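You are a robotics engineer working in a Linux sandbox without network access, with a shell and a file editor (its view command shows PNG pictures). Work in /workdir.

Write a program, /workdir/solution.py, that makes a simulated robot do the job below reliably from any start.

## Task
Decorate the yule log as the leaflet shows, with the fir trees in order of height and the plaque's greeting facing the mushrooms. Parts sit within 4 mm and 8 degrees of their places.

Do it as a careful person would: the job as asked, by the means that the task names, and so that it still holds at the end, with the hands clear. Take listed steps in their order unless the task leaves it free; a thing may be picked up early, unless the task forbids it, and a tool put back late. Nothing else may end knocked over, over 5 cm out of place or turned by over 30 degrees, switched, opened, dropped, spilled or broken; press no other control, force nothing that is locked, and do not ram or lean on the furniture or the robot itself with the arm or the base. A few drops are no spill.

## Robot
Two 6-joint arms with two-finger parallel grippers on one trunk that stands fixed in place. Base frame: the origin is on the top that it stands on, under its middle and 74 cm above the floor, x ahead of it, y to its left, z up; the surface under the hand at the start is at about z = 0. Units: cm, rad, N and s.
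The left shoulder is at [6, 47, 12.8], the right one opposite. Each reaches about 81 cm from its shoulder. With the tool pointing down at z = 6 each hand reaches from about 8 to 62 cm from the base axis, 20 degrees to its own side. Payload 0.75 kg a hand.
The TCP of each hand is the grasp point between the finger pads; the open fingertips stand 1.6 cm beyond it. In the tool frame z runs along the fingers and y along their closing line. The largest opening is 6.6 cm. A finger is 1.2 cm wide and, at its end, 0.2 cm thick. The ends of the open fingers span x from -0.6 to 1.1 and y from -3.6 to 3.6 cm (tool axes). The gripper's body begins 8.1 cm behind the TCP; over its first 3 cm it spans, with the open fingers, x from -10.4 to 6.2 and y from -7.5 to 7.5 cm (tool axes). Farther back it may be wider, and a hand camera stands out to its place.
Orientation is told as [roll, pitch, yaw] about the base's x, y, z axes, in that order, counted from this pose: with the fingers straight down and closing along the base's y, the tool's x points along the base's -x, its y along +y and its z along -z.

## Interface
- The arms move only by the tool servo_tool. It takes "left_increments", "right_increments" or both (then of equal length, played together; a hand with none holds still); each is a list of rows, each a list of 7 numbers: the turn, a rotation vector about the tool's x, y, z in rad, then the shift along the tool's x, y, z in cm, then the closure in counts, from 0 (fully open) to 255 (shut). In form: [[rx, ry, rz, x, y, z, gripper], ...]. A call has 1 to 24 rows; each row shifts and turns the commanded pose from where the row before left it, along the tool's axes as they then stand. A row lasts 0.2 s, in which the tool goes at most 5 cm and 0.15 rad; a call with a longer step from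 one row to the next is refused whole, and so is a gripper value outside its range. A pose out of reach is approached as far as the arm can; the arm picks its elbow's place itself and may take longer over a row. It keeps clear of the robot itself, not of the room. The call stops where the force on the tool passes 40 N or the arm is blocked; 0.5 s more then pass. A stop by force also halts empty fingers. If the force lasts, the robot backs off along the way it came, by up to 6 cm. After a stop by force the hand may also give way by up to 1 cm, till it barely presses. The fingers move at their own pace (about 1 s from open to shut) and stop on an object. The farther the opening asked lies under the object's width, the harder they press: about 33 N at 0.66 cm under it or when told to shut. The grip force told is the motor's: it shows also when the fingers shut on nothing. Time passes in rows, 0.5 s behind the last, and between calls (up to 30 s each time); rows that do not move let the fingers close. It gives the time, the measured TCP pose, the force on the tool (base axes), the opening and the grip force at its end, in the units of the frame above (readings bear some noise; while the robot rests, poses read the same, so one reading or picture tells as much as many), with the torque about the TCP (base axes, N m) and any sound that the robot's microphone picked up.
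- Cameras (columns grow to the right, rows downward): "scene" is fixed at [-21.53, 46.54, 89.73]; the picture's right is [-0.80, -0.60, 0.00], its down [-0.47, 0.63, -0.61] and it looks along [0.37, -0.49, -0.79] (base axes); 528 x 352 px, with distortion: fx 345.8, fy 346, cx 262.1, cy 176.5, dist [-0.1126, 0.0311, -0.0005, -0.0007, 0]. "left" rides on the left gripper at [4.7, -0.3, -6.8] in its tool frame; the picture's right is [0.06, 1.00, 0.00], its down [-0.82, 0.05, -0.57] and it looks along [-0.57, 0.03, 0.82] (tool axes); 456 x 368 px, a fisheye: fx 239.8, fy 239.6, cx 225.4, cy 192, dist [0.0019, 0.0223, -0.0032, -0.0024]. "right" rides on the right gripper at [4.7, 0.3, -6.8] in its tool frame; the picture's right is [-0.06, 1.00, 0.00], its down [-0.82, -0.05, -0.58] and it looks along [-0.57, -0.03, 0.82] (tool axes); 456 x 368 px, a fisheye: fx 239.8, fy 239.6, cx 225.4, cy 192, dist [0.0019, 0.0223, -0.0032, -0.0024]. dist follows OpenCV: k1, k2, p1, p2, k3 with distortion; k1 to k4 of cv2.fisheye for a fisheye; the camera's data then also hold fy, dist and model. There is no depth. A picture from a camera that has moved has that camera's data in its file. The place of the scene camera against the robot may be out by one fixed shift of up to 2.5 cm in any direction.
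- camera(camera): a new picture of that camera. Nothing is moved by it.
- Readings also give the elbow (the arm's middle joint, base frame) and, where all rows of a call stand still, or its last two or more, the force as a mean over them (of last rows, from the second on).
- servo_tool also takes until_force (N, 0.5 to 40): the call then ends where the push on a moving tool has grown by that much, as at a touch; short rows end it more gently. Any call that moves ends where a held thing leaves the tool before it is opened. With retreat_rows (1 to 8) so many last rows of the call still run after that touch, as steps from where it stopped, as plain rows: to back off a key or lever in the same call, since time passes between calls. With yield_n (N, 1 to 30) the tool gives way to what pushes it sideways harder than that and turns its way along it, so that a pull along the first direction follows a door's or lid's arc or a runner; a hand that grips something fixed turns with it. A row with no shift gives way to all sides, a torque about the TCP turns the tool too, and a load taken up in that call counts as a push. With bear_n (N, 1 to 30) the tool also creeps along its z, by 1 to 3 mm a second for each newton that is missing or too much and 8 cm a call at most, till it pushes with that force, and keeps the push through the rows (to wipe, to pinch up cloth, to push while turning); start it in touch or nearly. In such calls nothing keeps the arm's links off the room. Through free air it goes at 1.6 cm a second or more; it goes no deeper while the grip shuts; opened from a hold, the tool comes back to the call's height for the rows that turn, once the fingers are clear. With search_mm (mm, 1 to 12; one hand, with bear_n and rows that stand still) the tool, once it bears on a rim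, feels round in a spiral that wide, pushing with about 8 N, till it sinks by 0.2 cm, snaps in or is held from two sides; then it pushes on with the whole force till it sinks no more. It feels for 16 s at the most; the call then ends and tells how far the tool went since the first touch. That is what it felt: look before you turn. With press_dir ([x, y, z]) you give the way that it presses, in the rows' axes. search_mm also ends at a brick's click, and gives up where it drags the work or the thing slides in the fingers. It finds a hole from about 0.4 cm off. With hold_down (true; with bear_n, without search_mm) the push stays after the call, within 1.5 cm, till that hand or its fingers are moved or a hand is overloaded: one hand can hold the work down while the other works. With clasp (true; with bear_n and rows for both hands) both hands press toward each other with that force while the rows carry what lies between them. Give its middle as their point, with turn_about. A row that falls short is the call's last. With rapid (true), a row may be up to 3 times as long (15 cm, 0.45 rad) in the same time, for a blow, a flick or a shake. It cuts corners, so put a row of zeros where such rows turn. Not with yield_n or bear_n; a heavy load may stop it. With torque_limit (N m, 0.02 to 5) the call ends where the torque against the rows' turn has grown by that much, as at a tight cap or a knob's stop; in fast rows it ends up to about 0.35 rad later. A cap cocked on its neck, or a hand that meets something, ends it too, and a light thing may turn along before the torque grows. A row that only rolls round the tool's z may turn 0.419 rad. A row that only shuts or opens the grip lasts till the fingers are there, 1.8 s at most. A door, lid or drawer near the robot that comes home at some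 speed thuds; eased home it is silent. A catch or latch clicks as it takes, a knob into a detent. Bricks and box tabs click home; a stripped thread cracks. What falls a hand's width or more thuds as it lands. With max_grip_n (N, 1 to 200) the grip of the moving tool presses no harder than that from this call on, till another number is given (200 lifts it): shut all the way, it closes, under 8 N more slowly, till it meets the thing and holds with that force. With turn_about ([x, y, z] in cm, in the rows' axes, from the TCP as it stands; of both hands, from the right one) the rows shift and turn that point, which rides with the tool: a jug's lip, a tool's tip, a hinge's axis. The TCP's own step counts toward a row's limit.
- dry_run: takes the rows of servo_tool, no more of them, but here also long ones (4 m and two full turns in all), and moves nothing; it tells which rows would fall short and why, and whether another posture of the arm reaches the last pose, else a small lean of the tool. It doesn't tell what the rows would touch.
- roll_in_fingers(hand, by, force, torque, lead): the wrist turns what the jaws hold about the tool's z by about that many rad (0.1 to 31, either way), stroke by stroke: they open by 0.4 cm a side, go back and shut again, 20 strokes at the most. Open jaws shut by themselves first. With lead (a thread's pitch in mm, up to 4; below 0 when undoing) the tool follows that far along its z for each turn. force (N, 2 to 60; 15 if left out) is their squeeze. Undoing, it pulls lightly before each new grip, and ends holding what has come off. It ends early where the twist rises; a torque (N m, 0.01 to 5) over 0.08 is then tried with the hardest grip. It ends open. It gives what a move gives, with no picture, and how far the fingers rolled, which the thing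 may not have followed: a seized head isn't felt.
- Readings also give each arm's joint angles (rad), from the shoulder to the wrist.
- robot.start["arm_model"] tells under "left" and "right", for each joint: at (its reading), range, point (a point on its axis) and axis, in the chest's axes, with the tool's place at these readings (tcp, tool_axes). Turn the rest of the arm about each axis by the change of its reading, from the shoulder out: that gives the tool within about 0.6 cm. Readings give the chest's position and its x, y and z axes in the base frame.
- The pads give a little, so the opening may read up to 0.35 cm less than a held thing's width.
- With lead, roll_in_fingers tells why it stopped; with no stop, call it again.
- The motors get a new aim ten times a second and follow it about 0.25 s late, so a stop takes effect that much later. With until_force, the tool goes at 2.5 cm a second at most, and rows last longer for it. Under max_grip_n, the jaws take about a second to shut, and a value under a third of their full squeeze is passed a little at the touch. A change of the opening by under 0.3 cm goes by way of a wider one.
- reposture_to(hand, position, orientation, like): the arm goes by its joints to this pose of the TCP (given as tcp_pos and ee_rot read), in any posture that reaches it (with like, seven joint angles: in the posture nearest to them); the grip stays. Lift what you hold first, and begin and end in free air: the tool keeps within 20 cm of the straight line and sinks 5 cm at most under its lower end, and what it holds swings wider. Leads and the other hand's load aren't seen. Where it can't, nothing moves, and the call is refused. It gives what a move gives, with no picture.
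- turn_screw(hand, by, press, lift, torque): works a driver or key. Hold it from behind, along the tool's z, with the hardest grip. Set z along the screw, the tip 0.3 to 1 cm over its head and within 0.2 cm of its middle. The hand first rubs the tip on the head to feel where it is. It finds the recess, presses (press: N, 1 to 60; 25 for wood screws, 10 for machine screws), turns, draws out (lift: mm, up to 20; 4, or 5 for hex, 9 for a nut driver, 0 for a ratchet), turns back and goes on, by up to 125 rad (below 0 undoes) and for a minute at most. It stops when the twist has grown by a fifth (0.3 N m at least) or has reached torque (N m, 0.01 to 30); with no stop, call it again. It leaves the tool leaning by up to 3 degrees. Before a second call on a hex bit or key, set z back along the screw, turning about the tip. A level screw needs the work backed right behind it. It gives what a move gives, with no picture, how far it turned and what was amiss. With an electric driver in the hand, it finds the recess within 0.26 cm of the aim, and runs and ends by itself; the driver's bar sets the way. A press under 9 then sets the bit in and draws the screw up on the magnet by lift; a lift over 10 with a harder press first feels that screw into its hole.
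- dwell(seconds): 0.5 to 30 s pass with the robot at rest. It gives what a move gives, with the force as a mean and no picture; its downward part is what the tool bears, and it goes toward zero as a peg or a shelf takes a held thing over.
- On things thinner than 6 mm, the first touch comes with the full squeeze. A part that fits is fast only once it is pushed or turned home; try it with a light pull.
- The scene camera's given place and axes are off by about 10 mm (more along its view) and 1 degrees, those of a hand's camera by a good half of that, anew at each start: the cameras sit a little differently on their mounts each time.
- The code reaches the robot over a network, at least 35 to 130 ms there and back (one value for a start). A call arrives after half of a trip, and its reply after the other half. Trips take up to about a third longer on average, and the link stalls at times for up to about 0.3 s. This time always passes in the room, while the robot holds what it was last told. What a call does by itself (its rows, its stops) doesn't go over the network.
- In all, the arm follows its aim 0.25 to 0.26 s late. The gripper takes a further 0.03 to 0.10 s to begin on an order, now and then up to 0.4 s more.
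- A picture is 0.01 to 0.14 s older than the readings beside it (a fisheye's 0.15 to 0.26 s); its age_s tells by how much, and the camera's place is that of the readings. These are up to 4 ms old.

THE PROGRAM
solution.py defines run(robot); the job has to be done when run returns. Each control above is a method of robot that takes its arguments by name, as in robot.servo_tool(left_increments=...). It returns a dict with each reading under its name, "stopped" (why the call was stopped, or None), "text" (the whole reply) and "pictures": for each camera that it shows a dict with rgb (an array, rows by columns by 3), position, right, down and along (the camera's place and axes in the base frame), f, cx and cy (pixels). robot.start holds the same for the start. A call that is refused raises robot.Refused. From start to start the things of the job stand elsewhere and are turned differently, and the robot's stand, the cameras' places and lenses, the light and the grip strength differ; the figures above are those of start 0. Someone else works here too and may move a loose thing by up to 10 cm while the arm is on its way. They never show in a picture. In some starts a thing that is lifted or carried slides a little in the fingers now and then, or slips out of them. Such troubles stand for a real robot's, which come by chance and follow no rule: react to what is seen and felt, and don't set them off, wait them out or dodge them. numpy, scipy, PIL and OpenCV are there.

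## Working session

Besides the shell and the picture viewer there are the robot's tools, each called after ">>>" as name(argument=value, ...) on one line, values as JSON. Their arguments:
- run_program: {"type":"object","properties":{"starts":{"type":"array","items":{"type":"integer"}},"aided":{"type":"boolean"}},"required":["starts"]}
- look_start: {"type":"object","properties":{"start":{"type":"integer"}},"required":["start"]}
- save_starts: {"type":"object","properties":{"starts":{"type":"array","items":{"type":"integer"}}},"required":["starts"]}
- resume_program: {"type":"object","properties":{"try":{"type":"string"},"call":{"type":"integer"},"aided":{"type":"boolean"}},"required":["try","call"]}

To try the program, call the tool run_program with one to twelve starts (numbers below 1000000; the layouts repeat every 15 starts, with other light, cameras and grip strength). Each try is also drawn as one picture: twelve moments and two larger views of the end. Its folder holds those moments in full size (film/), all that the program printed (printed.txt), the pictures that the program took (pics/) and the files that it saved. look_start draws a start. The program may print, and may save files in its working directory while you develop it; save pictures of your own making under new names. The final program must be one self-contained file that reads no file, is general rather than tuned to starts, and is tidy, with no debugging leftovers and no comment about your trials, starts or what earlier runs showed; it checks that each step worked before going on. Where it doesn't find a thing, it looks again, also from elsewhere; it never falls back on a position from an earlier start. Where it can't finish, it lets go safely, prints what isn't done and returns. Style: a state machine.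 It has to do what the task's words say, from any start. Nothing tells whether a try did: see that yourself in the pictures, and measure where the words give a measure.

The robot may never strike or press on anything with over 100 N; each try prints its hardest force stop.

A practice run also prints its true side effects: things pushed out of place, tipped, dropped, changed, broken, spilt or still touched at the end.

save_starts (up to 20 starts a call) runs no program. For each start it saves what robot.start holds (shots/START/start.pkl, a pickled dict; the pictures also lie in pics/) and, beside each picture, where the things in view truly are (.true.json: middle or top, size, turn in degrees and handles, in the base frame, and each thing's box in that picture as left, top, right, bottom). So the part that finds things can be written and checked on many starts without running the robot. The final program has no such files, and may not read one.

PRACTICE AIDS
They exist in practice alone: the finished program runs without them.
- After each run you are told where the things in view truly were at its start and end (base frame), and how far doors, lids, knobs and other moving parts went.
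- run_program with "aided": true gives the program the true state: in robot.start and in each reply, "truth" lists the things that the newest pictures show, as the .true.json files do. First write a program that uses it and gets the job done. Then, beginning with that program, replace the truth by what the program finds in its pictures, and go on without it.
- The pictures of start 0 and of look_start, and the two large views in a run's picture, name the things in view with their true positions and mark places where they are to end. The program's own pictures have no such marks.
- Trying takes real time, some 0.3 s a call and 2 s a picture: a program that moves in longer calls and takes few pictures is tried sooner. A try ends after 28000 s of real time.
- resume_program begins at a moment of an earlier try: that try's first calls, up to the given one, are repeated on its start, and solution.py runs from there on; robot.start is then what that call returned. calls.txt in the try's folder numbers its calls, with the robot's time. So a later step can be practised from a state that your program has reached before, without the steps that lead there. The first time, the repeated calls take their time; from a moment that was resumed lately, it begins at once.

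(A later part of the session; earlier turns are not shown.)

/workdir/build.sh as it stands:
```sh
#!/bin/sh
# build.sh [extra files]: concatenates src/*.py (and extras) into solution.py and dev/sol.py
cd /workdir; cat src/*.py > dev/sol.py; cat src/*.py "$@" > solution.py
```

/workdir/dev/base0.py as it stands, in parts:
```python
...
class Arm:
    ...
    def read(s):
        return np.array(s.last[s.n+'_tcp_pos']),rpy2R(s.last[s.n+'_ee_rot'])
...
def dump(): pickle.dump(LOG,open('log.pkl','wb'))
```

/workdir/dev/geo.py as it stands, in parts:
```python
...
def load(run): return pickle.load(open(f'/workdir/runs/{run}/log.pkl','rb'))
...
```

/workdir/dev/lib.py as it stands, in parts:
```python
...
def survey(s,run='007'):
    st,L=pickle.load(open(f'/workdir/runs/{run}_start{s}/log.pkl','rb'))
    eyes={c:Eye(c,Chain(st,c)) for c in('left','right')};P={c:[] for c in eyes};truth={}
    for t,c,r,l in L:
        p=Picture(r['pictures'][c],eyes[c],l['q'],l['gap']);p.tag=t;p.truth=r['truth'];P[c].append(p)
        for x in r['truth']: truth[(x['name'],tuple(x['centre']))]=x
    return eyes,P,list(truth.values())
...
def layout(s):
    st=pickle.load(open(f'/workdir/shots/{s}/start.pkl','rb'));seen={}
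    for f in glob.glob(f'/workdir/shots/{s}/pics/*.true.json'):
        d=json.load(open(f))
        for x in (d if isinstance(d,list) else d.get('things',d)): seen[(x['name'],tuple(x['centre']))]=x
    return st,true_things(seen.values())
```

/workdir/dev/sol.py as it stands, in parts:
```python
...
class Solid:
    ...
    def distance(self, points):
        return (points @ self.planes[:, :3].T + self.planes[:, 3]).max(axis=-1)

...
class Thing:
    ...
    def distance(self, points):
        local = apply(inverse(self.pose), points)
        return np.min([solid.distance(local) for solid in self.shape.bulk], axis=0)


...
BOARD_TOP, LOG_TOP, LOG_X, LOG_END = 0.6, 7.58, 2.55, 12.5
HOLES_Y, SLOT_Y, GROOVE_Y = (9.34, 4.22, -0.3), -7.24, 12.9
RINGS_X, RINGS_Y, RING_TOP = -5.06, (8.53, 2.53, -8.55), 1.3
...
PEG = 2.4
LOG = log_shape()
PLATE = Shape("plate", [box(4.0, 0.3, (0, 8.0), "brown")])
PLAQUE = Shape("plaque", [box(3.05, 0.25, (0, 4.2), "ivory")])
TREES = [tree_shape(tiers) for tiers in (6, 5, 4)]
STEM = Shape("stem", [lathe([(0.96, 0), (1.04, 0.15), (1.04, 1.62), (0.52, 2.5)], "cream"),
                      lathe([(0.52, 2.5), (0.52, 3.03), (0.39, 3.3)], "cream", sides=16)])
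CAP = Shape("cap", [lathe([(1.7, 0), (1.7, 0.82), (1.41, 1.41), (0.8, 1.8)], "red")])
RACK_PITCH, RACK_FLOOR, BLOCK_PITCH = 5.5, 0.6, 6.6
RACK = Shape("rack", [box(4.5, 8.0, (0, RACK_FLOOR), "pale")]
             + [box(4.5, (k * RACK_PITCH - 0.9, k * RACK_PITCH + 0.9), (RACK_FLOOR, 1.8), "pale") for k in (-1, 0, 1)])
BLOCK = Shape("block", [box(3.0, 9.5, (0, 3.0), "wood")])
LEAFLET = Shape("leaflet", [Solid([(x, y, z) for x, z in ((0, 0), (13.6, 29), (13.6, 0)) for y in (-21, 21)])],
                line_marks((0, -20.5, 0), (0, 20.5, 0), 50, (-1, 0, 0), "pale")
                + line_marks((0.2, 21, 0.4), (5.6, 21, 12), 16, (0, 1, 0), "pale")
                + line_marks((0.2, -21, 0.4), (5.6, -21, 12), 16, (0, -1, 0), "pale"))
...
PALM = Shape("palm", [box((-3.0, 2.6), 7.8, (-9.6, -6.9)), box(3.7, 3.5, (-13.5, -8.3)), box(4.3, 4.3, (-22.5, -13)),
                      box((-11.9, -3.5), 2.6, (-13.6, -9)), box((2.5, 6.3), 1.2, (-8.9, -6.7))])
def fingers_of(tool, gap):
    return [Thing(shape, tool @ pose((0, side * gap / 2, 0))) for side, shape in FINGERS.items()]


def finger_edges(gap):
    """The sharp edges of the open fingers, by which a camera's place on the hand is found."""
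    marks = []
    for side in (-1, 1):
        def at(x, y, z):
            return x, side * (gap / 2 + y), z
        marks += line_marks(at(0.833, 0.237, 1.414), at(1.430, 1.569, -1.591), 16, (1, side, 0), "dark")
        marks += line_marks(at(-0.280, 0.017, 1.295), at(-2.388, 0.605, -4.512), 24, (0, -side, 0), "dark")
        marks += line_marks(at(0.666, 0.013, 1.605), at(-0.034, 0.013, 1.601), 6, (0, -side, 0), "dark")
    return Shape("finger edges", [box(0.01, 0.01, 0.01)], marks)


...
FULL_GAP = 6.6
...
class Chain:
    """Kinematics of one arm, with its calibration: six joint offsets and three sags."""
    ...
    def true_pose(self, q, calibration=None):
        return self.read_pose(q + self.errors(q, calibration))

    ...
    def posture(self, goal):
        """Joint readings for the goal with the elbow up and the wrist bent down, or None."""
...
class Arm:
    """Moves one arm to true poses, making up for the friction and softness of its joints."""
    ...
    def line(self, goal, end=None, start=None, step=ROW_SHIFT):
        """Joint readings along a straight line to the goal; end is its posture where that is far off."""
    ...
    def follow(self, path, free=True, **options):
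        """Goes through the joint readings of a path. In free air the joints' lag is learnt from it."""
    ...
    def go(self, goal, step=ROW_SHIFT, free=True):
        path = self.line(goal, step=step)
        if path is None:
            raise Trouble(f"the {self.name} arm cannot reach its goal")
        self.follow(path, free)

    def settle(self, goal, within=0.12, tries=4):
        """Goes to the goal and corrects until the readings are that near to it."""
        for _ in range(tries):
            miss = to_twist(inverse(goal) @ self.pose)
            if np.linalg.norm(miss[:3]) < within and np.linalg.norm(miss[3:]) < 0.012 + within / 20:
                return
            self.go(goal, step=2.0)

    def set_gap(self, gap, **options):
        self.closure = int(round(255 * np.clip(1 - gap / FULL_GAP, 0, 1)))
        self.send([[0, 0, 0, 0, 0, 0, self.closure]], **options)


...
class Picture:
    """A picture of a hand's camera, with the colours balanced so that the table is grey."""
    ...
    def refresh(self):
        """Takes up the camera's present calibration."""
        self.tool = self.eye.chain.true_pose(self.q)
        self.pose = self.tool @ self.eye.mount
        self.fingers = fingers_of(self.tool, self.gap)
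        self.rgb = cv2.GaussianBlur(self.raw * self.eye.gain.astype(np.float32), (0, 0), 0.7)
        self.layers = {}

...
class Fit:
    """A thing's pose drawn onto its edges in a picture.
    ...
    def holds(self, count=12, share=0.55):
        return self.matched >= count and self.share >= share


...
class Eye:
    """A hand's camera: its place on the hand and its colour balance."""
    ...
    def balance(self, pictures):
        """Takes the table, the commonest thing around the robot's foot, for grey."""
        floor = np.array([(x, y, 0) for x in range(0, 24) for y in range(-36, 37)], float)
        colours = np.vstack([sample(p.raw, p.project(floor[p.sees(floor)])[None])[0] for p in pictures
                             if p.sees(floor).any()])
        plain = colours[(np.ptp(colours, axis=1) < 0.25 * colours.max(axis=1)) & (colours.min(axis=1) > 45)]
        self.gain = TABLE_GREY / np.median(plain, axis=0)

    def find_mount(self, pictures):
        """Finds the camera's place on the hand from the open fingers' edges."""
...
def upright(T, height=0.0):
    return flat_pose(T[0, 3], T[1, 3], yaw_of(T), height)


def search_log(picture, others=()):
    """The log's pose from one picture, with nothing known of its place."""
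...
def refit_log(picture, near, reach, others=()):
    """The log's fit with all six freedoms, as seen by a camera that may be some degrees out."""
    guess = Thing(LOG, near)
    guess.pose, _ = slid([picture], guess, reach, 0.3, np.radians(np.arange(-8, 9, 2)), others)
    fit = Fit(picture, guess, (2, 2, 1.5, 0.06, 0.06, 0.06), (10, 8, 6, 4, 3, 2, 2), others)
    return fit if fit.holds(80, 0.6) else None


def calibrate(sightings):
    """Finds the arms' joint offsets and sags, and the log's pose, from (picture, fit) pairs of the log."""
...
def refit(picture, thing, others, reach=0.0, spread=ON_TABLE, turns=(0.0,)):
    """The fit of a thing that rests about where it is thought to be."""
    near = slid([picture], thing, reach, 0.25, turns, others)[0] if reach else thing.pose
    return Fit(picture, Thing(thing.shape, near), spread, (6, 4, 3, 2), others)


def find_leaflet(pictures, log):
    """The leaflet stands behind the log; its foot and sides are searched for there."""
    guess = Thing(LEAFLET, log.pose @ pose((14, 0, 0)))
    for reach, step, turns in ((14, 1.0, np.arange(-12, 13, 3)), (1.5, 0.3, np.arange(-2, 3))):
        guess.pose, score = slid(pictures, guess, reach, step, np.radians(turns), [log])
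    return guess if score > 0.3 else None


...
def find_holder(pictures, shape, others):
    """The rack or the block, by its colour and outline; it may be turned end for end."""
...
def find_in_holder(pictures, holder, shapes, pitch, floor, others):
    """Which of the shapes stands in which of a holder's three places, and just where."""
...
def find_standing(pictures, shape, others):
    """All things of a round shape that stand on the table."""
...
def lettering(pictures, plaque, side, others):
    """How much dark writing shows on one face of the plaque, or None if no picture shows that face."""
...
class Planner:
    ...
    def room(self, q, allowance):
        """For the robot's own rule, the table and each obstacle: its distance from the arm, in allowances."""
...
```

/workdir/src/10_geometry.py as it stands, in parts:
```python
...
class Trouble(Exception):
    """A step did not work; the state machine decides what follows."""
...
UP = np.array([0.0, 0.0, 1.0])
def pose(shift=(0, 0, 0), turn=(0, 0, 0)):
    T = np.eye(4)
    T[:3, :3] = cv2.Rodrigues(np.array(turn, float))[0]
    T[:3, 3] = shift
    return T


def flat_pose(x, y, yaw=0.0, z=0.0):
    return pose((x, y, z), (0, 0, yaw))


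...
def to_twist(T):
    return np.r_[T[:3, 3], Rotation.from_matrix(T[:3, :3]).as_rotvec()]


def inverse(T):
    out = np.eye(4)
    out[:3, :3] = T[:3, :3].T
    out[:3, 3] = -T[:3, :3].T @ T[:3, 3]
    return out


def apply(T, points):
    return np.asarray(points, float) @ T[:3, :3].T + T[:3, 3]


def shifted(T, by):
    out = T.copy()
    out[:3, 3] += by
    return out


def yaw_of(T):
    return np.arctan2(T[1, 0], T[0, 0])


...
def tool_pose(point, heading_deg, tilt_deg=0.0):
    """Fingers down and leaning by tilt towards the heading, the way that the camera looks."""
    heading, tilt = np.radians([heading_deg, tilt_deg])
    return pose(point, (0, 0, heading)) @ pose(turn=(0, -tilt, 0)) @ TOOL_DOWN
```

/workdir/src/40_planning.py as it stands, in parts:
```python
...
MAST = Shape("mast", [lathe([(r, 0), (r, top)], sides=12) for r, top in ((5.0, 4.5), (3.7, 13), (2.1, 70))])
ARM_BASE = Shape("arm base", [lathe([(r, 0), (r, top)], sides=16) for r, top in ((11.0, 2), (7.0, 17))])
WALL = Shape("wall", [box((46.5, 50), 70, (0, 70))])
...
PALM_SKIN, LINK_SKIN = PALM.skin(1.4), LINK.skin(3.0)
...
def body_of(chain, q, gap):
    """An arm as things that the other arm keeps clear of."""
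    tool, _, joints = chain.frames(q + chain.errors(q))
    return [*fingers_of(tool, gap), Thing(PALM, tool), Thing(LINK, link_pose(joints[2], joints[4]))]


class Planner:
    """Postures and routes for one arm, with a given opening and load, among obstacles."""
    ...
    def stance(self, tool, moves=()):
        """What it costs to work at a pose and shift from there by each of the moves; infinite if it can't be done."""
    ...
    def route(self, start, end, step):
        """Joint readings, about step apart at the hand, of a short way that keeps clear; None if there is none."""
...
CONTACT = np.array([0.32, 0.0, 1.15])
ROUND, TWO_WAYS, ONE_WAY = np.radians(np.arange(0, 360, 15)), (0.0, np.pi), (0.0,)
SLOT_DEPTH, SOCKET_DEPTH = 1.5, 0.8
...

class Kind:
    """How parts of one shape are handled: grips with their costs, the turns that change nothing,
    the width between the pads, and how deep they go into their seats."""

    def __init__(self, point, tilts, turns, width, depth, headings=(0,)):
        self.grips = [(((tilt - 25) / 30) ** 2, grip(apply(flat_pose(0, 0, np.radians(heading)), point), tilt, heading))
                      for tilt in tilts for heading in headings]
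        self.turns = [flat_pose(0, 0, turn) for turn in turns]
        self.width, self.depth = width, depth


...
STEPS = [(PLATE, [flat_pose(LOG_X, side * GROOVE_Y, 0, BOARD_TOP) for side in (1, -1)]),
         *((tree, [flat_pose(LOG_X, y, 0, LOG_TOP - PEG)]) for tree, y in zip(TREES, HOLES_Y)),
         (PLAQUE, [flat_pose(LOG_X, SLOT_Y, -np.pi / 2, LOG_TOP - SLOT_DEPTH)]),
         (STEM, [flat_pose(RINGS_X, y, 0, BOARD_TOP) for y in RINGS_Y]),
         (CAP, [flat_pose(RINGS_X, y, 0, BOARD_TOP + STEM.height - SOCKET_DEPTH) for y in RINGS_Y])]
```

```bash
cd /workdir
python - <<'E'
p='src/40_planning.py';s=open(p).read()
a=s.index("class Kind:")
s=s[:a]+'''def grips(point, tilts, heading=0, cost=0.0):
    """Grips with their costs: the camera sees a held part best at a tilt of about 25 degrees."""
    return [(cost + ((tilt - 25) / 35) ** 2, grip(point, tilt, heading)) for tilt in tilts]


class Kind:
    """How a shape is handled: its grips, the turns that change nothing, its width between the pads,
    and how deep it goes into its seat."""

    def __init__(self, grips, turns, width, depth):
        self.grips, self.width, self.depth = grips, width, depth
        self.turns = [flat_pose(0, 0, turn) for turn in turns]
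        self.open_gap, self.loose_gap = min(width + 2.2, FULL_GAP), width + 1.0


TILTS = (-15, -5, 5, 15, 25, 35)
KINDS = {PLATE: Kind(grips((-2.9, 0, 7.15), range(5, 56, 10)) + grips((2.9, 0, 7.15), (-25, -15), cost=1.0),
                     TWO_WAYS, 0.6, 1.4),
         PLAQUE: Kind(grips((-1.0, 0, 3.2), TILTS) + grips((1.0, 0, 3.2), TILTS, 180), ONE_WAY, 0.5, SLOT_DEPTH),
         STEM: Kind(grips((0, 0, 1.45), TILTS), ROUND, 2.08, RING_TOP - BOARD_TOP),
         CAP: Kind(grips((0, 0, 0.8), TILTS), ROUND, 3.4, SOCKET_DEPTH),
         **{tree: Kind(grips((0, 0, 3.35), TILTS), ROUND, 2 * tree.radius, PEG) for tree in TREES}}


class Seat:
    """The place of one part, in the log's frame, and the side from which the part comes down to it."""

    def __init__(self, name, shape, local, aside=(0, 0, 0)):
        self.name, self.shape, self.local, self.aside = name, shape, local, np.array(aside, float)
        self.part = None
        self.tries = 0


def leaflet_steps():
    """The seats, grouped by the leaflet's steps and in their order."""
    sides = ("left", "middle", "right")
    return [[Seat(f"{name} end plate", PLATE, flat_pose(LOG_X, side * GROOVE_Y, 0, BOARD_TOP), (0, 0.9 * side, 0))
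             for name, side in (("left", 1), ("right", -1))],
            *([Seat(f"{name} fir tree", tree, flat_pose(LOG_X, y, 0, LOG_TOP - PEG))]
              for name, tree, y in zip(("tall", "medium", "small"), TREES, HOLES_Y)),
            [Seat("plaque", PLAQUE, flat_pose(LOG_X, SLOT_Y, -np.pi / 2, LOG_TOP - SLOT_DEPTH))],
            [Seat(f"{name} stem", STEM, flat_pose(RINGS_X, y, 0, BOARD_TOP)) for name, y in zip(sides, RINGS_Y)],
            [Seat(f"{name} cap", CAP, flat_pose(RINGS_X, y, 0, BOARD_TOP + STEM.height - SOCKET_DEPTH))
             for name, y in zip(sides, RINGS_Y)]]
'''
open(p,'w').write(s)
E
cat > src/50_job.py <<'E'


# ---------------------------------------------------------------- hands

class Hand(Arm):
    """An arm with its camera and the part that it holds."""

    def __init__(self, robot, name):
        super().__init__(robot, name)
        self.eye = Eye(name, self.chain)
        self.side = np.sign(self.chain.points[0, 1])
        self.load = None

    def look(self):
        time.sleep(0.3)
        return Picture(self.robot.camera(camera=self.name)["pictures"][self.name], self.eye, self.q, self.gap)

    def viewpoint(self, x, y, z, heading, tilt):
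        """A pose given for the left hand, mirrored for the right one."""
        return tool_pose((x, y * self.side, z), heading * self.side, tilt)

    def carried(self):
        return Thing(self.load.shape, self.pose @ self.load.pose)

    def see_load(self, picture, others, spread):
        """Finds anew where the held part lies between the fingers."""
        fit = Fit(picture, self.carried(), spread, (10, 6, 4, 3, 2), others, pivot=picture.tool @ pose(CONTACT))
        if fit.holds(10, 0.5):
            self.load.pose = inverse(picture.tool) @ fit.pose
        return fit


class Move:
    """One grip on a part: the hand, the grip in the part's frame, and the part's poses before and after."""

    def __init__(self, cost, hand, grip, source, target):
        self.cost, self.hand, self.grip, self.source, self.target = cost, hand, grip, source, target


# ---------------------------------------------------------------- the job

FIRST_VIEWS = [(18, 36, 28, -70, -10), (14, 22, 28, -90, -10)]
LOG_VIEWS = [(18, 8, 24, -90, -5), (19, -2, 24, -170, -5), (15, 4, 22, -10, 0), (18, 4, 19, -70, 22)]
LAST_VIEWS = [(17, 14, 25, 0, 5), (12, 28, 24, 0, -5)]
REST = (18, 34, 26, -60, -5)
HOLDERS = {RACK: ([PLATE, PLATE, PLAQUE], RACK_PITCH, RACK_FLOOR), BLOCK: (TREES, BLOCK_PITCH, 0.6)}
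HOVER, LOOK_HEIGHT = 1.6, 4.5
JUST_GRIPPED, MAY_HAVE_SLID = (0.15, 0.06, 0.15, 0.01, 0.015, 0.01), (0.2, 0.04, 0.2, 0.01, 0.03, 0.01)


class Job:
    def __init__(self, robot):
        self.robot = robot
        self.hands = [Hand(robot, "left"), Hand(robot, "right")]
        self.fixtures = [Thing(MAST), Thing(WALL),
                         *(Thing(ARM_BASE, flat_pose(*hand.chain.points[0, :2])) for hand in self.hands)]
        self.steps = leaflet_steps()
        self.seats = [seat for step in self.steps for seat in step]
        self.log, self.leaflet = None, None
        self.holders, self.loose = [], []
        self.seat, self.part, self.moves = None, None, []

    # ------------------------------------------------------------ what stands where

    def things(self, *without):
        placed = [seat.part for seat in self.seats if seat.part]
        return [thing for thing in (*self.fixtures, self.log, self.leaflet, *self.holders, *self.loose, *placed)
                if thing is not None and thing not in without]

    def other(self, hand):
        return self.hands[hand is self.hands[0]]

    def shift_log(self, to):
        change = to @ inverse(self.log.pose)
        for thing in (self.log, *(seat.part for seat in self.seats if seat.part)):
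            thing.pose = change @ thing.pose

    def see_log(self, picture, seat, others):
        """The log as this picture shows it, which is what counts for the hand that took it."""
        fit = Fit(picture, self.log, (0.4, 0.4, 0.25, 0.006, 0.006, 0.015), (10, 6, 4, 3, 2, 2),
                  self.things(self.log) + others, pivot=self.log.pose @ pose(seat.local[:3, 3]))
        if not fit.holds(30, 0.5):
            raise Trouble("the log is not where it was")
        self.shift_log(upright(fit.pose))
        return fit.pose

    # ------------------------------------------------------------ moving about

    def travel(self, hand, goal):
        other = self.other(hand)
        obstacles = self.things() + body_of(other.chain, other.q, other.gap) + ([other.carried()] if other.load else [])
        end = hand.chain.posture(goal)
        path = None if end is None else Planner(hand.chain, obstacles, hand.gap, hand.load).route(
            hand.q, end, 2.5 if hand.load else 3.5)
        if path is None:
            raise Trouble(f"the {hand.name} arm finds no clear way")
        hand.follow(path)

    def rest(self, hand):
        if np.linalg.norm(hand.pose[:3, 3] - hand.viewpoint(*REST)[:3, 3]) > 3:
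            self.travel(hand, hand.viewpoint(*REST))

    # ------------------------------------------------------------ planning

    def stances(self, hand, shape, at, gap, rise, obstacles):
        """For each grip: the least cost of working with it on a part at that pose, and the turned pose that gives it."""
        planner, kind = Planner(hand.chain, obstacles, gap), KINDS[shape]
        return [min(((planner.stance(at @ turn @ grip, [rise * UP]), at @ turn) for turn in kind.turns),
                    key=lambda pair: pair[0]) for _, grip in kind.grips]

    def meeting(self, shape, giver, taker, given, taken, obstacles):
        """The cheapest pose in the air at which one hand can take the part from the other."""
        gap, best = KINDS[shape].open_gap, (np.inf, None)
        giving = Planner(giver.chain, obstacles, gap)
        for x, y, yaw in itertools.product((15, 19), (-5, 5), np.radians(np.arange(0, 360, 30))):
            at = flat_pose(x, y, yaw, 11.0)
            cost = giving.stance(at @ given, [-LOOK_HEIGHT * (at @ given)[:3, 2]])
            if cost < best[0]:
                body = body_of(giver.chain, giver.chain.posture(at @ given), gap)
                cost += Planner(taker.chain, obstacles + body, gap).stance(at @ taken, [-LOOK_HEIGHT * (at @ taken)[:3, 2]])
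                best = min(best, (cost, at), key=lambda pair: pair[0])
        return best

    def handover(self, shape, picks, places, obstacles):
        kind, options = KINDS[shape], []
        skin = np.vstack([PALM_SKIN, *(apply(finger.pose, finger.shape.skin(0.8)) for finger in fingers_of(np.eye(4), 1.5))])
        for giver in self.hands:
            taker = self.other(giver)
            for (i, (_, given)), (j, (cost, taken)), turn in itertools.product(*[enumerate(kind.grips)] * 2, kind.turns):
                cost += picks[giver][i][0] + places[taker][j][0] + 0.2 * kind.grips[i][0]
                if cost < np.inf:
                    points = apply(turn @ taken, skin)
                    apart = min(thing.distance(points).min() for thing in (Thing(PALM, given), *fingers_of(given, 1.5)))
                    if apart > 1.0:
                        options.append((cost + max(2.5 - apart, 0), giver, taker, i, j, turn))
        for cost, giver, taker, i, j, turn in sorted(options, key=lambda option: option[0])[:8]:
            given, taken = kind.grips[i][1], turn @ kind.grips[j][1]
            extra, at = self.meeting(shape, giver, taker, given, taken, obstacles)
            if at is not None:
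                return [Move(cost, giver, given, picks[giver][i][1], at),
                        Move(extra + 5, taker, taken, at, places[taker][j][1] @ inverse(turn))]
        return None

    def plan(self, parts, seats):
        """The seat to fill next, the part for it, and the moves that bring it there."""
        shape = seats[0].shape
        kind = KINDS[shape]
        picks = {part: {hand: self.stances(hand, shape, part.pose, kind.open_gap, LOOK_HEIGHT, self.things(part))
                        for hand in self.hands} for part in parts}
        places = {seat: {hand: self.stances(hand, shape, self.log.pose @ seat.local, kind.loose_gap,
                                            kind.depth + HOVER, self.things(*parts))
                         for hand in self.hands} for seat in seats}
        ways = {}
        for part, seat in itertools.product(parts, seats):
            move = min((Move(cost + pick[0] + place[0], hand, grip, pick[1], place[1]) for hand in self.hands
                        for (cost, grip), pick, place in zip(kind.grips, picks[part][hand], places[seat][hand])),
                       key=lambda move: move.cost)
            ways[part, seat] = [move] if move.cost < np.inf else self.handover(shape, picks[part], places[seat], self.things(part))

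        def cost_of(pair):
            return sum(move.cost for move in ways[pair]) if ways[pair] else 100

        count = min(len(parts), len(seats))
        pairs = min((list(zip(some, chosen)) for some in itertools.permutations(parts, count)
                     for chosen in itertools.combinations(seats, count)), key=lambda pairs: sum(map(cost_of, pairs)))
        part, seat = max(pairs, key=lambda pair: cost_of(pair) if ways[pair] else -1)
        return seat, part, ways[part, seat]

    # ------------------------------------------------------------ states

    def survey(self):
        pictures, sightings = {hand: [] for hand in self.hands}, []
        for hand in self.hands:
            hand.go(shifted(hand.pose, (-7, 0, 4)))
            goal = hand.viewpoint(*FIRST_VIEWS[0])
            hand.follow(hand.line(goal, hand.chain.posture(goal)))
            pictures[hand].append(hand.look())
        for hand in self.hands:
            for view in FIRST_VIEWS[1:] + LOG_VIEWS + LAST_VIEWS:
                goal = hand.viewpoint(*view)
                hand.follow(hand.line(goal, hand.chain.posture(goal)))
                pictures[hand].append(hand.look())
            hand.eye.balance(pictures[hand])
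            hand.eye.find_mount(pictures[hand])
            for picture in pictures[hand]:
                picture.refresh()
        for hand in self.hands:
            views = pictures[hand][len(FIRST_VIEWS):-len(LAST_VIEWS)]
            fit = search_log(views[0])
            if fit is None:
                raise Trouble("the log is not in sight")
            mine = [(views[0], fit)]
            for picture in views[1:]:
                near = calibrate(mine)[0]
                poses = [inverse(p.pose) @ f.pose for p, f in mine]
                for p in pictures[hand]:
                    p.refresh()
                for (p, f), seen in zip(mine, poses):
                    f.pose = p.pose @ seen
                fit = refit_log(picture, near, 3.0)
                if fit:
                    mine.append((picture, fit))
            sightings += mine
        at, residuals = calibrate(sightings)
        self.log = Thing(LOG, at)
        everything = [picture for hand in self.hands for picture in pictures[hand]]
        for picture in everything:
            picture.refresh()
        self.leaflet = find_leaflet([pictures[hand][k] for hand in self.hands for k in (3, 4)], self.log)
        for shape, (shapes, pitch, floor) in HOLDERS.items():
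            holder = find_holder(everything, shape, self.things())
            self.loose += find_in_holder(everything, holder, shapes, pitch, floor, self.things())
            self.holders.append(holder)
        for shape in (STEM, CAP):
            self.loose += find_standing(everything, shape, self.things())
        plaque = next(part for part in self.loose if part.shape is PLAQUE)
        front, back = (lettering(everything, plaque, side, self.things(plaque)) for side in (-1, 1))
        if back > front:
            plaque.pose = plaque.pose @ flat_pose(0, 0, np.pi)
        return self.choose

    def choose(self):
        seats = next((seats for step in self.steps if (seats := [seat for seat in step if not seat.part])), None)
        if seats is None:
            return self.finish
        parts = [part for part in self.loose if part.shape is seats[0].shape]
        self.seat, self.part, self.moves = self.plan(parts, seats)
        return self.fetch

    def fetch(self):
        move, part = self.moves[0], self.part
        hand, kind = move.hand, KINDS[part.shape]
        part.pose = move.source
        self.rest(self.other(hand))
        hand.set_gap(kind.open_gap)
        self.travel(hand, shifted(part.pose @ move.grip, LOOK_HEIGHT * UP))
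        for reach, height in ((1.0, 1.5), (0.0, 0.0)):
            fit = refit(hand.look(), part, self.things(part), reach, (0.4, 0.4, 0.2, 0.004, 0.004, 0.02))
            if not fit.holds(10, 0.5):
                raise Trouble(f"the {part.shape.kind} is not where it was")
            part.pose = upright(fit.pose, fit.pose[2, 3])
            hand.settle(shifted(part.pose @ move.grip, height * UP))
        self.take(hand, part.pose)
        self.loose.remove(part)
        hand.go(shifted(hand.pose, (kind.depth + 1.2) * UP), step=0.7)
        return self.hand_over if len(self.moves) > 1 else self.align

    def take(self, hand, at):
        shape = self.part.shape
        held = inverse(hand.pose) @ at
        hand.set_gap(0)
        if abs(hand.gap - KINDS[shape].width + 0.15) > 0.35:
            raise Trouble(f"the {shape.kind} is not between the fingers")
        held[1, 3] = 0
        hand.load = Thing(shape, held)
        hand.see_load(hand.look(), self.things(self.part), JUST_GRIPPED)

    def hand_over(self):
        giver, taker = (move.hand for move in self.moves)
        kind, taken = KINDS[self.part.shape], self.moves[1].grip
        self.travel(giver, self.moves[0].target @ inverse(giver.load.pose))
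        giver.see_load(giver.look(), self.things(), MAY_HAVE_SLID)
        part = giver.carried()
        others = self.things() + body_of(giver.chain, giver.q, giver.gap)
        taker.set_gap(kind.open_gap)
        self.travel(taker, part.pose @ taken @ pose((0, 0, -LOOK_HEIGHT)))
        for back in (1.5, 0.0):
            fit = Fit(taker.look(), part, (0.2, 0.4, 0.2, 0.015, 0.008, 0.015), (10, 6, 4, 3, 2), others)
            if not fit.holds(10, 0.5):
                raise Trouble("the part is not seen in the other hand")
            taker.settle(fit.pose @ taken @ pose((0, 0, -back)))
        self.take(taker, fit.pose)
        giver.set_gap(kind.open_gap)
        giver.load = None
        giver.go(giver.pose @ pose((0, 0, -LOOK_HEIGHT)), step=1.5)
        self.rest(giver)
        self.moves.pop(0)
        return self.align

    def align(self):
        move, seat = self.moves[0], self.seat
        hand, kind = move.hand, KINDS[seat.shape]
        local = seat.local @ flat_pose(0, 0, yaw_of(move.target) - yaw_of(self.log.pose @ seat.local))
        self.travel(hand, self.log.pose @ shifted(local, seat.aside + (kind.depth + HOVER) * UP) @ inverse(hand.load.pose))
        for height in (0.9, 0.5, 0.3, 0.3, 0.3, 0.3):
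            picture = hand.look()
            hand.see_load(picture, self.things(), MAY_HAVE_SLID)
            move.target = self.see_log(picture, seat, [hand.carried()]) @ local
            miss = to_twist(inverse(move.target) @ hand.carried().pose)
            if np.hypot(*miss[:2]) < 0.06 and miss[2] < kind.depth + 0.6:
                break
            hand.go(shifted(move.target, (kind.depth + height) * UP) @ inverse(hand.load.pose), step=0.6)
        return self.insert

    def insert(self):
        move = self.moves[0]
        hand, kind = move.hand, KINDS[self.seat.shape]
        for height in (kind.depth - 0.5, 0.0):
            hand.go(shifted(move.target, height * UP) @ inverse(hand.load.pose), step=0.3, free=False)
            hand.see_load(hand.look(), self.things(), MAY_HAVE_SLID)
        return self.release

    def release(self):
        move = self.moves[0]
        hand, kind = move.hand, KINDS[self.seat.shape]
        hand.set_gap(kind.loose_gap)
        hand.load = None
        self.part.pose = upright(move.target, self.seat.local[2, 3])
        self.seat.part = self.part
        hand.go(shifted(hand.pose, LOOK_HEIGHT * UP), step=1.0)
        hand.look()
        return self.choose

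    def finish(self):
        for hand in self.hands:
            self.rest(hand)
        return None


def run(robot):
    state = Job(robot).survey
    while state:
        state = state()
E
cat > dev/trace.py <<'E'


# ---- dev tracing
import pickle, traceback
DEV = dict(pics=[], log=[], job=None, state='', truth={})
def _say(*a):
    s = ' '.join(str(x) for x in a); DEV['log'].append(s)
np.set_printoptions(precision=2, suppress=True, linewidth=200)
def _look(self):
    time.sleep(0.3); r = self.robot.camera(camera=self.name); d = r["pictures"][self.name]
    p = Picture(d, self.eye, self.q, self.gap); j = DEV['job']
    p.number = len(DEV['pics'])
    DEV['pics'].append(dict(data=d, hand=self.name, q=self.q.copy(), aim=self.aim.copy(), gap=self.gap, truth=r.get('truth'), state=DEV['state'], seat=j.seat.name if j.seat else None,
                            things=[(_shape_name(t.shape), t.pose.copy()) for t in j.things()], load=self.load and (_shape_name(self.load.shape), self.load.pose.copy()),
                            other=(j.other(self).q.copy(), j.other(self).gap), fits=[]))
    msg = f'  pic {p.number} {self.name} tcp {self.pose[:3,3]} gap {self.gap}'
    if r.get('truth') and j.part is not None:
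        c = self.carried().middle if self.load else j.part.middle
        t = min(r['truth'], key=lambda x: np.linalg.norm(np.array(x['centre']) - c))
        msg += f" believed {c} truth {t['name'].split()[-1]} {t['centre']} yaw {t['yaw']} tilt {t['tilt']}"
    _say(msg)
    return p
Hand.look = _look
def _shape_name(s):
    for k, v in globals().items():
        if v is s: return k
    return f'TREES[{TREES.index(s)}]'
_fit = Fit.__init__
def _fit2(self, picture, thing, *a, **k):
    _fit(self, picture, thing, *a, **k)
    if hasattr(picture, 'number') and DEV['state'] not in ('survey',) and thing.shape.kind != 'finger edges':
        DEV['pics'][picture.number]['fits'].append((_shape_name(thing.shape), self.pose.copy()))
        _say(f'    fit {thing.shape.kind} {self.matched}/{self.expected} mm {10*self.twist[:3]} deg {np.degrees(self.twist[3:])}')
Fit.__init__ = _fit2
_follow = Arm.follow
def _follow2(self, path, *a, **k):
    before = self.pose
    try: _follow(self, path, *a, **k)
    finally:
        g = self.chain.true_pose(path[-1]); n = self.pose
        if DEV['state'] != 'survey': _say(f'  move {self.name} {len(path)} by {g[:3,3]-before[:3,3]} miss mm {10*(n[:3,3]-g[:3,3])} deg {np.degrees(np.linalg.norm(to_twist(inverse(g)@n)[3:])):.1f}')
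Arm.follow = _follow2
def run(robot):
    job = DEV['job'] = Job(robot); state = job.survey; t0 = time.process_time()
    try:
        while state:
            DEV['state'] = state.__name__; _say('==', state.__name__, job.seat.name if job.seat else '', f'cpu {time.process_time()-t0:.0f}')
            state = state()
    except Exception:
        _say(traceback.format_exc()); print(traceback.format_exc()[-600:])
    open('trace.txt', 'w').write('\n'.join(DEV['log']) + '\n')
    pickle.dump(dict(start=robot.start, pics=DEV['pics'], cal={h.name: (h.eye.mount, h.eye.gain, h.chain.calibration) for h in job.hands}), open('log.pkl', 'wb'))
E
./build.sh dev/trace.py
cat > dev/p2.py <<'E'
from lib import *
def hd(T):return round(np.degrees(np.arctan2(T[0,1],-T[1,1]))+180)%360
def tl(T):
    h=np.radians(hd(T));return round(np.degrees(np.arctan2(T[:2,2]@[np.cos(h),np.sin(h)],-T[2,2])))
class R:pass
for s in map(int,sys.argv[1:]):
    st,T=layout(s);r=R();r.start=st;j=Job(r);t0=time.time()
    j.log=[t for t in T if t.shape is LOG][0];j.leaflet=[t for t in T if t.shape is LEAFLET][0];j.holders=[t for t in T if t.shape in HOLDERS];j.loose=[t for t in T if t.shape in KINDS]
    for h in j.hands:h.q=h.chain.posture(h.viewpoint(*REST));h.follow=(lambda h:lambda p:setattr(h,'q',p[-1]) or L.append(len(p)))(h)
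    print('== start',s,len(T));out=[]
    for step in j.steps:
        for _ in step:
            seats=[x for x in step if not x.part];parts=[p for p in j.loose if p.shape is seats[0].shape];L=[]
            if not parts: continue
            seat,part,moves=j.plan(parts,seats)
            if moves is None: print('  NO PLAN',seat.name,part.pose[:2,3]);seat.part=part;part.pose=j.log.pose@seat.local;j.loose.remove(part);continue
            k=KINDS[part.shape];msg=''
            try:
                for n,m in enumerate(moves):
                    h=m.hand;h.gap=k.open_gap
                    if n==0:
                        j.rest(j.other(h));j.travel(h,shifted(m.source@m.grip,LOOK_HEIGHT*UP));j.loose.remove(part);h.q=h.chain.posture(shifted(m.source@m.grip,(k.depth+1.2)*UP))
                    else:
                        j.travel(h,m.source@m.grip@pose((0,0,-LOOK_HEIGHT)));h.q=h.chain.posture(m.source@m.grip);g=j.other(h);g.load=None;g.q=g.chain.posture(g.pose@pose((0,0,-LOOK_HEIGHT)))
                    h.load=Thing(part.shape,inverse(m.grip));h.gap=k.width
                    if n: j.rest(g)
                    j.travel(h,shifted(m.target,seat.aside+(k.depth+HOVER)*UP if m is moves[-1] else 0)@m.grip)
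            except Trouble as e: msg=str(e)
            if part in j.loose:j.loose.remove(part)
            h.load=None;h.gap=k.loose_gap;h.q=h.chain.posture(shifted(m.target@m.grip,LOOK_HEIGHT*UP));seat.part=part;part.pose=m.target
            if h.q is None: msg+=' cannot rise';h.q=h.chain.posture(shifted(m.target@m.grip,2*UP))
            if len(sys.argv)<4 or msg or len(moves)>1 or moves[0].cost>3:print(' ',seat.name,' | '.join(f'{m.hand.name} c{m.cost:.1f} t{tl(m.source@m.grip)} h{hd(m.source@m.grip)}->{hd(m.target@m.grip)}' for m in moves),moves[0].target[:2,3] if len(moves)>1 else '',L,msg)
    print(round(time.time()-t0,1))
E
cd dev; python p2.py 7
```

```text
== start 7 16
  left end plate left c0.6 t25 h177->0  [11, 28] 
  NO PLAN right end plate [17.7 37.2]
  tall fir tree right c0.1 t15 h74->75  [9, 6, 17] 
  medium fir tree right c0.1 t15 h29->75  [16, 18] 
  small fir tree right c0.1 t15 h29->75  [12, 13] 
  plaque left c0.1 t25 h357->270  [11, 9, 21] 
  middle stem left c2.0 t5 h286->0  [14, 16] 
  left stem left c1.6 t15 h201->315  [14, 22] 
  right stem left c0.7 t5 h283->345  [8, 20] 
  right cap right c1.6 t-15 h103->180  [15, 9, 13] 
  middle cap right c1.4 t-5 h67->0  [11, 20] 
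  left cap right c0.7 t5 h98->15  [12, 17] 
43.7
```

```bash
cd /workdir/dev && cat > p3.py <<'E'
from lib import *
kind=KINDS[PLATE]
skin = np.vstack([PALM_SKIN, *(apply(finger.pose, finger.shape.skin(0.8)) for finger in fingers_of(np.eye(4), 1.5))])
for _,given in kind.grips:
    print([round(min(t.distance(apply(turn@taken,skin)).min() for t in (Thing(PALM, given), *fingers_of(given, 1.5))),1).item() for turn in kind.turns for _,taken in kind.grips])
st,T=layout(7);ch={c:Chain(st,c) for c in('left','right')}
fix=[Thing(MAST),Thing(WALL)]+[Thing(ARM_BASE,flat_pose(*c.points[0,:2])) for c in ch.values()]+T
given=kind.grips[5][1];taken=kind.turns[1]@kind.grips[3][1]
for yaw in range(0,360,30):
    at=flat_pose(17,0,np.radians(yaw),11)
    P=Planner(ch['left'],fix,2.8);q=ch['left'].posture(at@given);q2=ch['right'].posture(at@taken)
    if q is None or q2 is None: print(yaw,q,q2);continue
    P2=Planner(ch['right'],fix+body_of(ch['left'],q,2.8),2.8)
    print(yaw,q,q2,P.room(q,P.allowance).min(),P2.room(q2,P2.allowance)[-4:])
E
python p3.py
```

```text
[-1.3, -3.5, -2.5, -3.3, -3.8, -2.6, -2.3, -1.8, -1.7, -3.3, -2.6, -2.1, -1.8, -2.0, -2.2, -3.6]
[-3.5, -1.3, -3.5, -2.5, -3.3, -3.8, -0.5, -2.2, -2.4, -2.5, -1.1, -2.1, -2.0, -1.3, -3.6, -1.3]
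[-2.4, -3.5, -1.3, -3.5, -2.5, -3.3, 1.6, -0.4, -2.3, -1.6, -2.0, -1.6, -1.6, 0.9, -1.3, -2.8]
[-2.3, -2.4, -3.5, -1.3, -3.5, -2.5, 3.0, 1.6, -2.1, -1.4, -2.1, -1.6, 0.4, 2.7, -2.8, -3.1]
[-2.1, -2.3, -2.4, -3.5, -1.3, -3.5, 4.0, 3.5, -2.1, -2.1, -1.2, 0.4, 2.0, 4.0, -3.1, -3.2]
[-1.9, -2.1, -2.3, -2.4, -3.5, -1.3, 3.9, 4.0, -2.1, -0.9, 0.9, 2.7, 3.7, 3.7, -3.2, -3.8]
[-2.2, -1.0, 1.2, 2.8, 4.4, 4.4, -1.3, -3.5, -2.2, -3.6, -1.3, -2.8, -3.1, -3.2, 1.4, 0.3]
[-2.4, -1.8, -0.6, 1.5, 3.1, 4.3, -3.5, -1.3, -3.6, -1.3, -2.8, -3.1, -3.2, -3.8, 0.1, -1.0]
0 [ 1.76  0.46  1.33 -0.93  1.6   1.86] [ 1.07  0.7   0.75  0.57  1.95 -1.93] -0.8379909536679919 [1.4 1.4 1.4 1.4]
30 None None
60 None None
90 None None
120 None None
150 None [ 1.6   0.75  0.65 -0.57  2.02  1.95]
180 [ 0.99  0.84  0.65  0.9   2.09 -1.87] [ 1.65  0.4   1.25 -0.61  1.55  1.68] 0.34517596663003475 [1.4 1.4 1.4 1.4]
210 [ 0.92  0.41  1.41  0.95  1.53 -1.85] [ 1.62  0.15  1.62 -0.6   1.14  1.28] 0.7936973658685041 [1.4 1.4 1.4 1.4]
240 [ 0.95  0.09  1.88  1.08  1.   -1.69] [ 1.47 -0.02  1.84 -0.34  0.79  0.59] 1.4 [1.4 1.4 1.4 1.4]
270 [ 1.18 -0.13  2.14  1.01  0.37 -1.2 ] [ 1.24 -0.03  1.85  0.27  0.76 -0.47] 1.4 [1.4 1.4 1.4 1.4]
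300 [ 1.54 -0.11  2.12 -1.07  0.46  1.32] [ 1.08  0.12  1.66  0.58  1.09 -1.22] 1.4 [1.4 1.4 1.4 1.4]
330 [ 1.74  0.13  1.83 -1.06  1.07  1.71] [ 1.03  0.37  1.3   0.61  1.5  -1.64] -0.1309339884280983 [1.4 1.4 1.4 1.4]
```

```bash
cd /workdir/dev && cat > p3.py <<'E'
from lib import *
kind=KINDS[PLATE]
for s in range(15):
    st,T=layout(s);ch={c:Chain(st,c) for c in('left','right')}
    fix=[Thing(MAST),Thing(WALL)]+[Thing(ARM_BASE,flat_pose(*c.points[0,:2])) for c in ch.values()]
    for part in [t for t in T if t.shape is PLATE]:
        P=Planner(ch['left'],fix+[t for t in T if t is not part],2.8)
        print(s,part.pose[:2,3],round(np.degrees(yaw_of(part.pose))),np.array([[P.stance(part.pose@r@g,[4.5*UP]) for _,g in kind.grips] for r in kind.turns]).min(0))
st,T=layout(7);ch={c:Chain(st,c) for c in('left','right')}
log=[t for t in T if t.shape is LOG][0]
P=Planner(ch['right'],fix+T,1.6)
print([P.stance(log.pose@leaflet_steps()[0][1].local@g,[3*UP]) for _,g in kind.grips])
for _,g in kind.grips[2:4]:
  for r in kind.turns:
    q=ch['right'].posture(log.pose@leaflet_steps()[0][1].local@r@g);print(q, [(t.shape.kind,round(v,1)) for t,v in zip(fix+T,P.room(q,P.allowance)[2:]) if v<1.4] if q is not None else '')
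E
python p3.py
```

```text
0 [20.1 35.7] 35 [0.25 0.11 0.13 0.15 0.16 0.17 0.02 0.02]
0 [23.2 31.1] 35 [0.05 0.08 0.11 0.14 0.16 0.19 0.03 0.02]
1 [27.1 35. ] 14 [0.02 0.04 0.07 0.46  inf  inf 0.08 0.08]
1 [28.5 29.7] 14 [0.02 0.04 0.08 0.13 0.18 0.23 0.07 0.08]
2 [17.2 30.7] 6 [0.1  0.12 0.14 0.15 0.16 0.17 0.01 0.01]
2 [17.8 25.2] 6 [0.04 0.06 0.1  0.13 0.17 0.2  0.02 0.02]
3 [26.2 36.7] 21 [0.02 0.04 0.15  inf  inf  inf 1.24 0.07]
3 [28.2 31.5] 21 [0.03 0.05 0.08 0.13 0.18 0.22 0.07 0.07]
4 [18.2 32.7] 8 [0.11 0.13 0.14 0.15 0.16 0.17 0.01 0.01]
4 [19.  27.3] 8 [0.04 0.06 0.1  0.13 0.16 0.18 0.02 0.02]
5 [16.5 32.6] 11 [0.1  0.12 0.14 0.15 0.16 0.17 0.02 0.01]
5 [17.6 27.2] 11 [0.04 0.07 0.1  0.14 0.16 0.17 0.02 0.02]
6 [29.2 37.7] 31 [0.03 0.05 0.08 0.13 0.18 0.22 0.07 0.07]
6 [32. 33.] 31 [0.03 0.05 0.09 0.13 0.18 0.22 0.07 0.07]
7 [17.7 37.2] -3 [0.18 0.15 0.16 0.17 0.17  inf 0.   0.  ]
7 [17.4 31.7] -3 [0.12 0.14 0.15 0.16 0.17 0.17 0.01 0.01]
8 [20.2 37.1] -2 [0.15 0.16 0.16 0.17 0.17  inf 0.   0.  ]
8 [20.  31.6] -2 [0.13 0.14 0.15 0.17 0.61  inf 0.01 0.01]
9 [28.7 30.7] 21 [0.03 0.05 0.08 0.13 0.18 0.22 0.07 0.07]
9 [30.7 25.6] 21 [0.03 0.05 0.09 0.13 0.17 0.22 0.07 0.07]
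10 [16.1 32. ] 0 [0.11 0.13 0.14 0.16 0.17 0.17 0.01 0.01]
10 [16.1 26.5] 0 [0.04 0.06 0.1  0.13 0.17 0.2  0.06 0.06]
11 [16.8 35.2] 18 [ inf 0.25 0.14 0.15 0.16 0.17 0.01 0.01]
11 [18.4 29.9] 18 [0.05 0.07 0.1  0.14 0.16 0.17 0.02 0.02]
12 [20.5 30.8] -21 [0.01 0.02 0.17  inf  inf  inf  inf 1.21]
12 [18.6 25.6] -21 [0.01 0.03 0.06 0.18  inf  inf 0.09 0.09]
13 [18.6 29.8] 9 [0.04 0.12 0.14 0.41 0.43 0.89 0.02 0.01]
13 [19.4 24.4] 9 [0.04 0.06 0.1  0.13 0.17 0.2  0.06 0.05]
14 [22.6 33. ] 32 [0.05 0.07 0.1  0.14 0.17 0.19 0.02 0.02]
14 [25.6 28.4] 32 [0.05 0.07 0.1  0.13 0.16 0.19 0.03 0.02]
[np.float64(1.228125147260803), np.float64(0.80049127599303), np.float64(0.4083079791467543), np.float64(0.32179477992296107), np.float64(0.7867178115372394), np.float64(1.3468403686027446), inf, inf]
[ 1.52  0.01  2.11 -0.5   1.06  1.78] [('log', np.float64(0.8))]
[ 0.91  0.26  1.77  0.35  1.4  -2.34] [('log', np.float64(0.8))]
[ 1.62  0.05  2.13 -0.69  1.11  1.99] [('log', np.float64(1.0))]
[ 0.85  0.34  1.71  0.45  1.53 -2.41] [('leaflet', np.float64(1.1)), ('log', np.float64(1.0))]
```

```bash
cd /workdir && sed -i 's/itertools.product(\*\[enumerate(kind.grips)\] \* 2, kind.turns)/itertools.product(enumerate(kind.grips), enumerate(kind.grips), kind.turns)/' src/50_job.py && ./build.sh dev/trace.py && cd dev && (export OMP_NUM_THREADS=1 OPENBLAS_NUM_THREADS=1; python p2.py 0 1 2 3 4 5 6 7 > /tmp/a.txt & python p2.py 8 9 10 11 12 13 14 > /tmp/b.txt; wait; cat /tmp/a.txt /tmp/b.txt)
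```

```text
== start 0 16
  right end plate left c0.7 t55 h215->240 | right c5.2 t35 h60->0 [19. -5.] [11, 23, 8, 11, 16] 
48.8
== start 1 16
  right end plate left c0.8 t55 h14->240 | right c5.2 t35 h60->0 [19. -5.] [11, 25, 8, 11, 16] 
51.3
== start 2 16
  right end plate left c0.7 t55 h186->240 | right c5.2 t35 h60->0 [19. -5.] [11, 20, 8, 11, 16] 
44.5
== start 3 16
  right end plate left c1.1 t25 h21->0  [9] the left arm finds no clear way cannot rise
42.8
== start 4 16
  right end plate left c0.7 t55 h188->240 | right c5.2 t35 h60->0 [19. -5.] [12, 22, 8, 11, 16] 
49.6
== start 5 16
  right end plate left c0.7 t55 h191->240 | right c5.2 t35 h60->0 [19. -5.] [12, 22, 8, 11, 16] 
48.4
== start 6 16
  right end plate left c1.1 t25 h31->0  [9] the left arm finds no clear way cannot rise
  NO PLAN plaque [34.8 28.2]
37.8
== start 7 16
  right end plate left c0.7 t55 h177->240 | right c5.2 t35 h60->0 [19. -5.] [12, 20, 8, 11, 17] 
43.9
== start 8 16
  right end plate left c1.0 t-25 h358->60 | right c5.1 t35 h60->0 [19.  5.] [6, 20, 11, 10, 19] 
45.7
== start 9 16
  right end plate left c0.8 t55 h21->240 | right c5.2 t35 h60->0 [19. -5.] [11, 24, 8, 11, 17] 
47.1
== start 10 16
  right end plate left c0.7 t55 h180->240 | right c5.2 t35 h60->0 [19. -5.] [12, 21, 8, 11, 17] 
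50.1
== start 11 16
  right end plate left c0.7 t55 h198->240 | right c5.2 t35 h60->0 [19. -5.] [12, 23, 8, 11, 17] 
44.7
== start 12 16
  right end plate left c1.1 t-25 h159->60 | right c5.1 t35 h60->0 [19.  5.] [8, 26, 11, 10, 19] 
46.3
== start 13 16
  right end plate left c0.7 t55 h9->240 | right c5.2 t35 h60->0 [19. -5.] [12, 26, 8, 11, 16] 
53.2
== start 14 16
  right end plate left c0.7 t55 h32->240 | right c5.2 t35 h60->0 [19. -5.] [12, 26, 8, 11, 17] 
44.7
```

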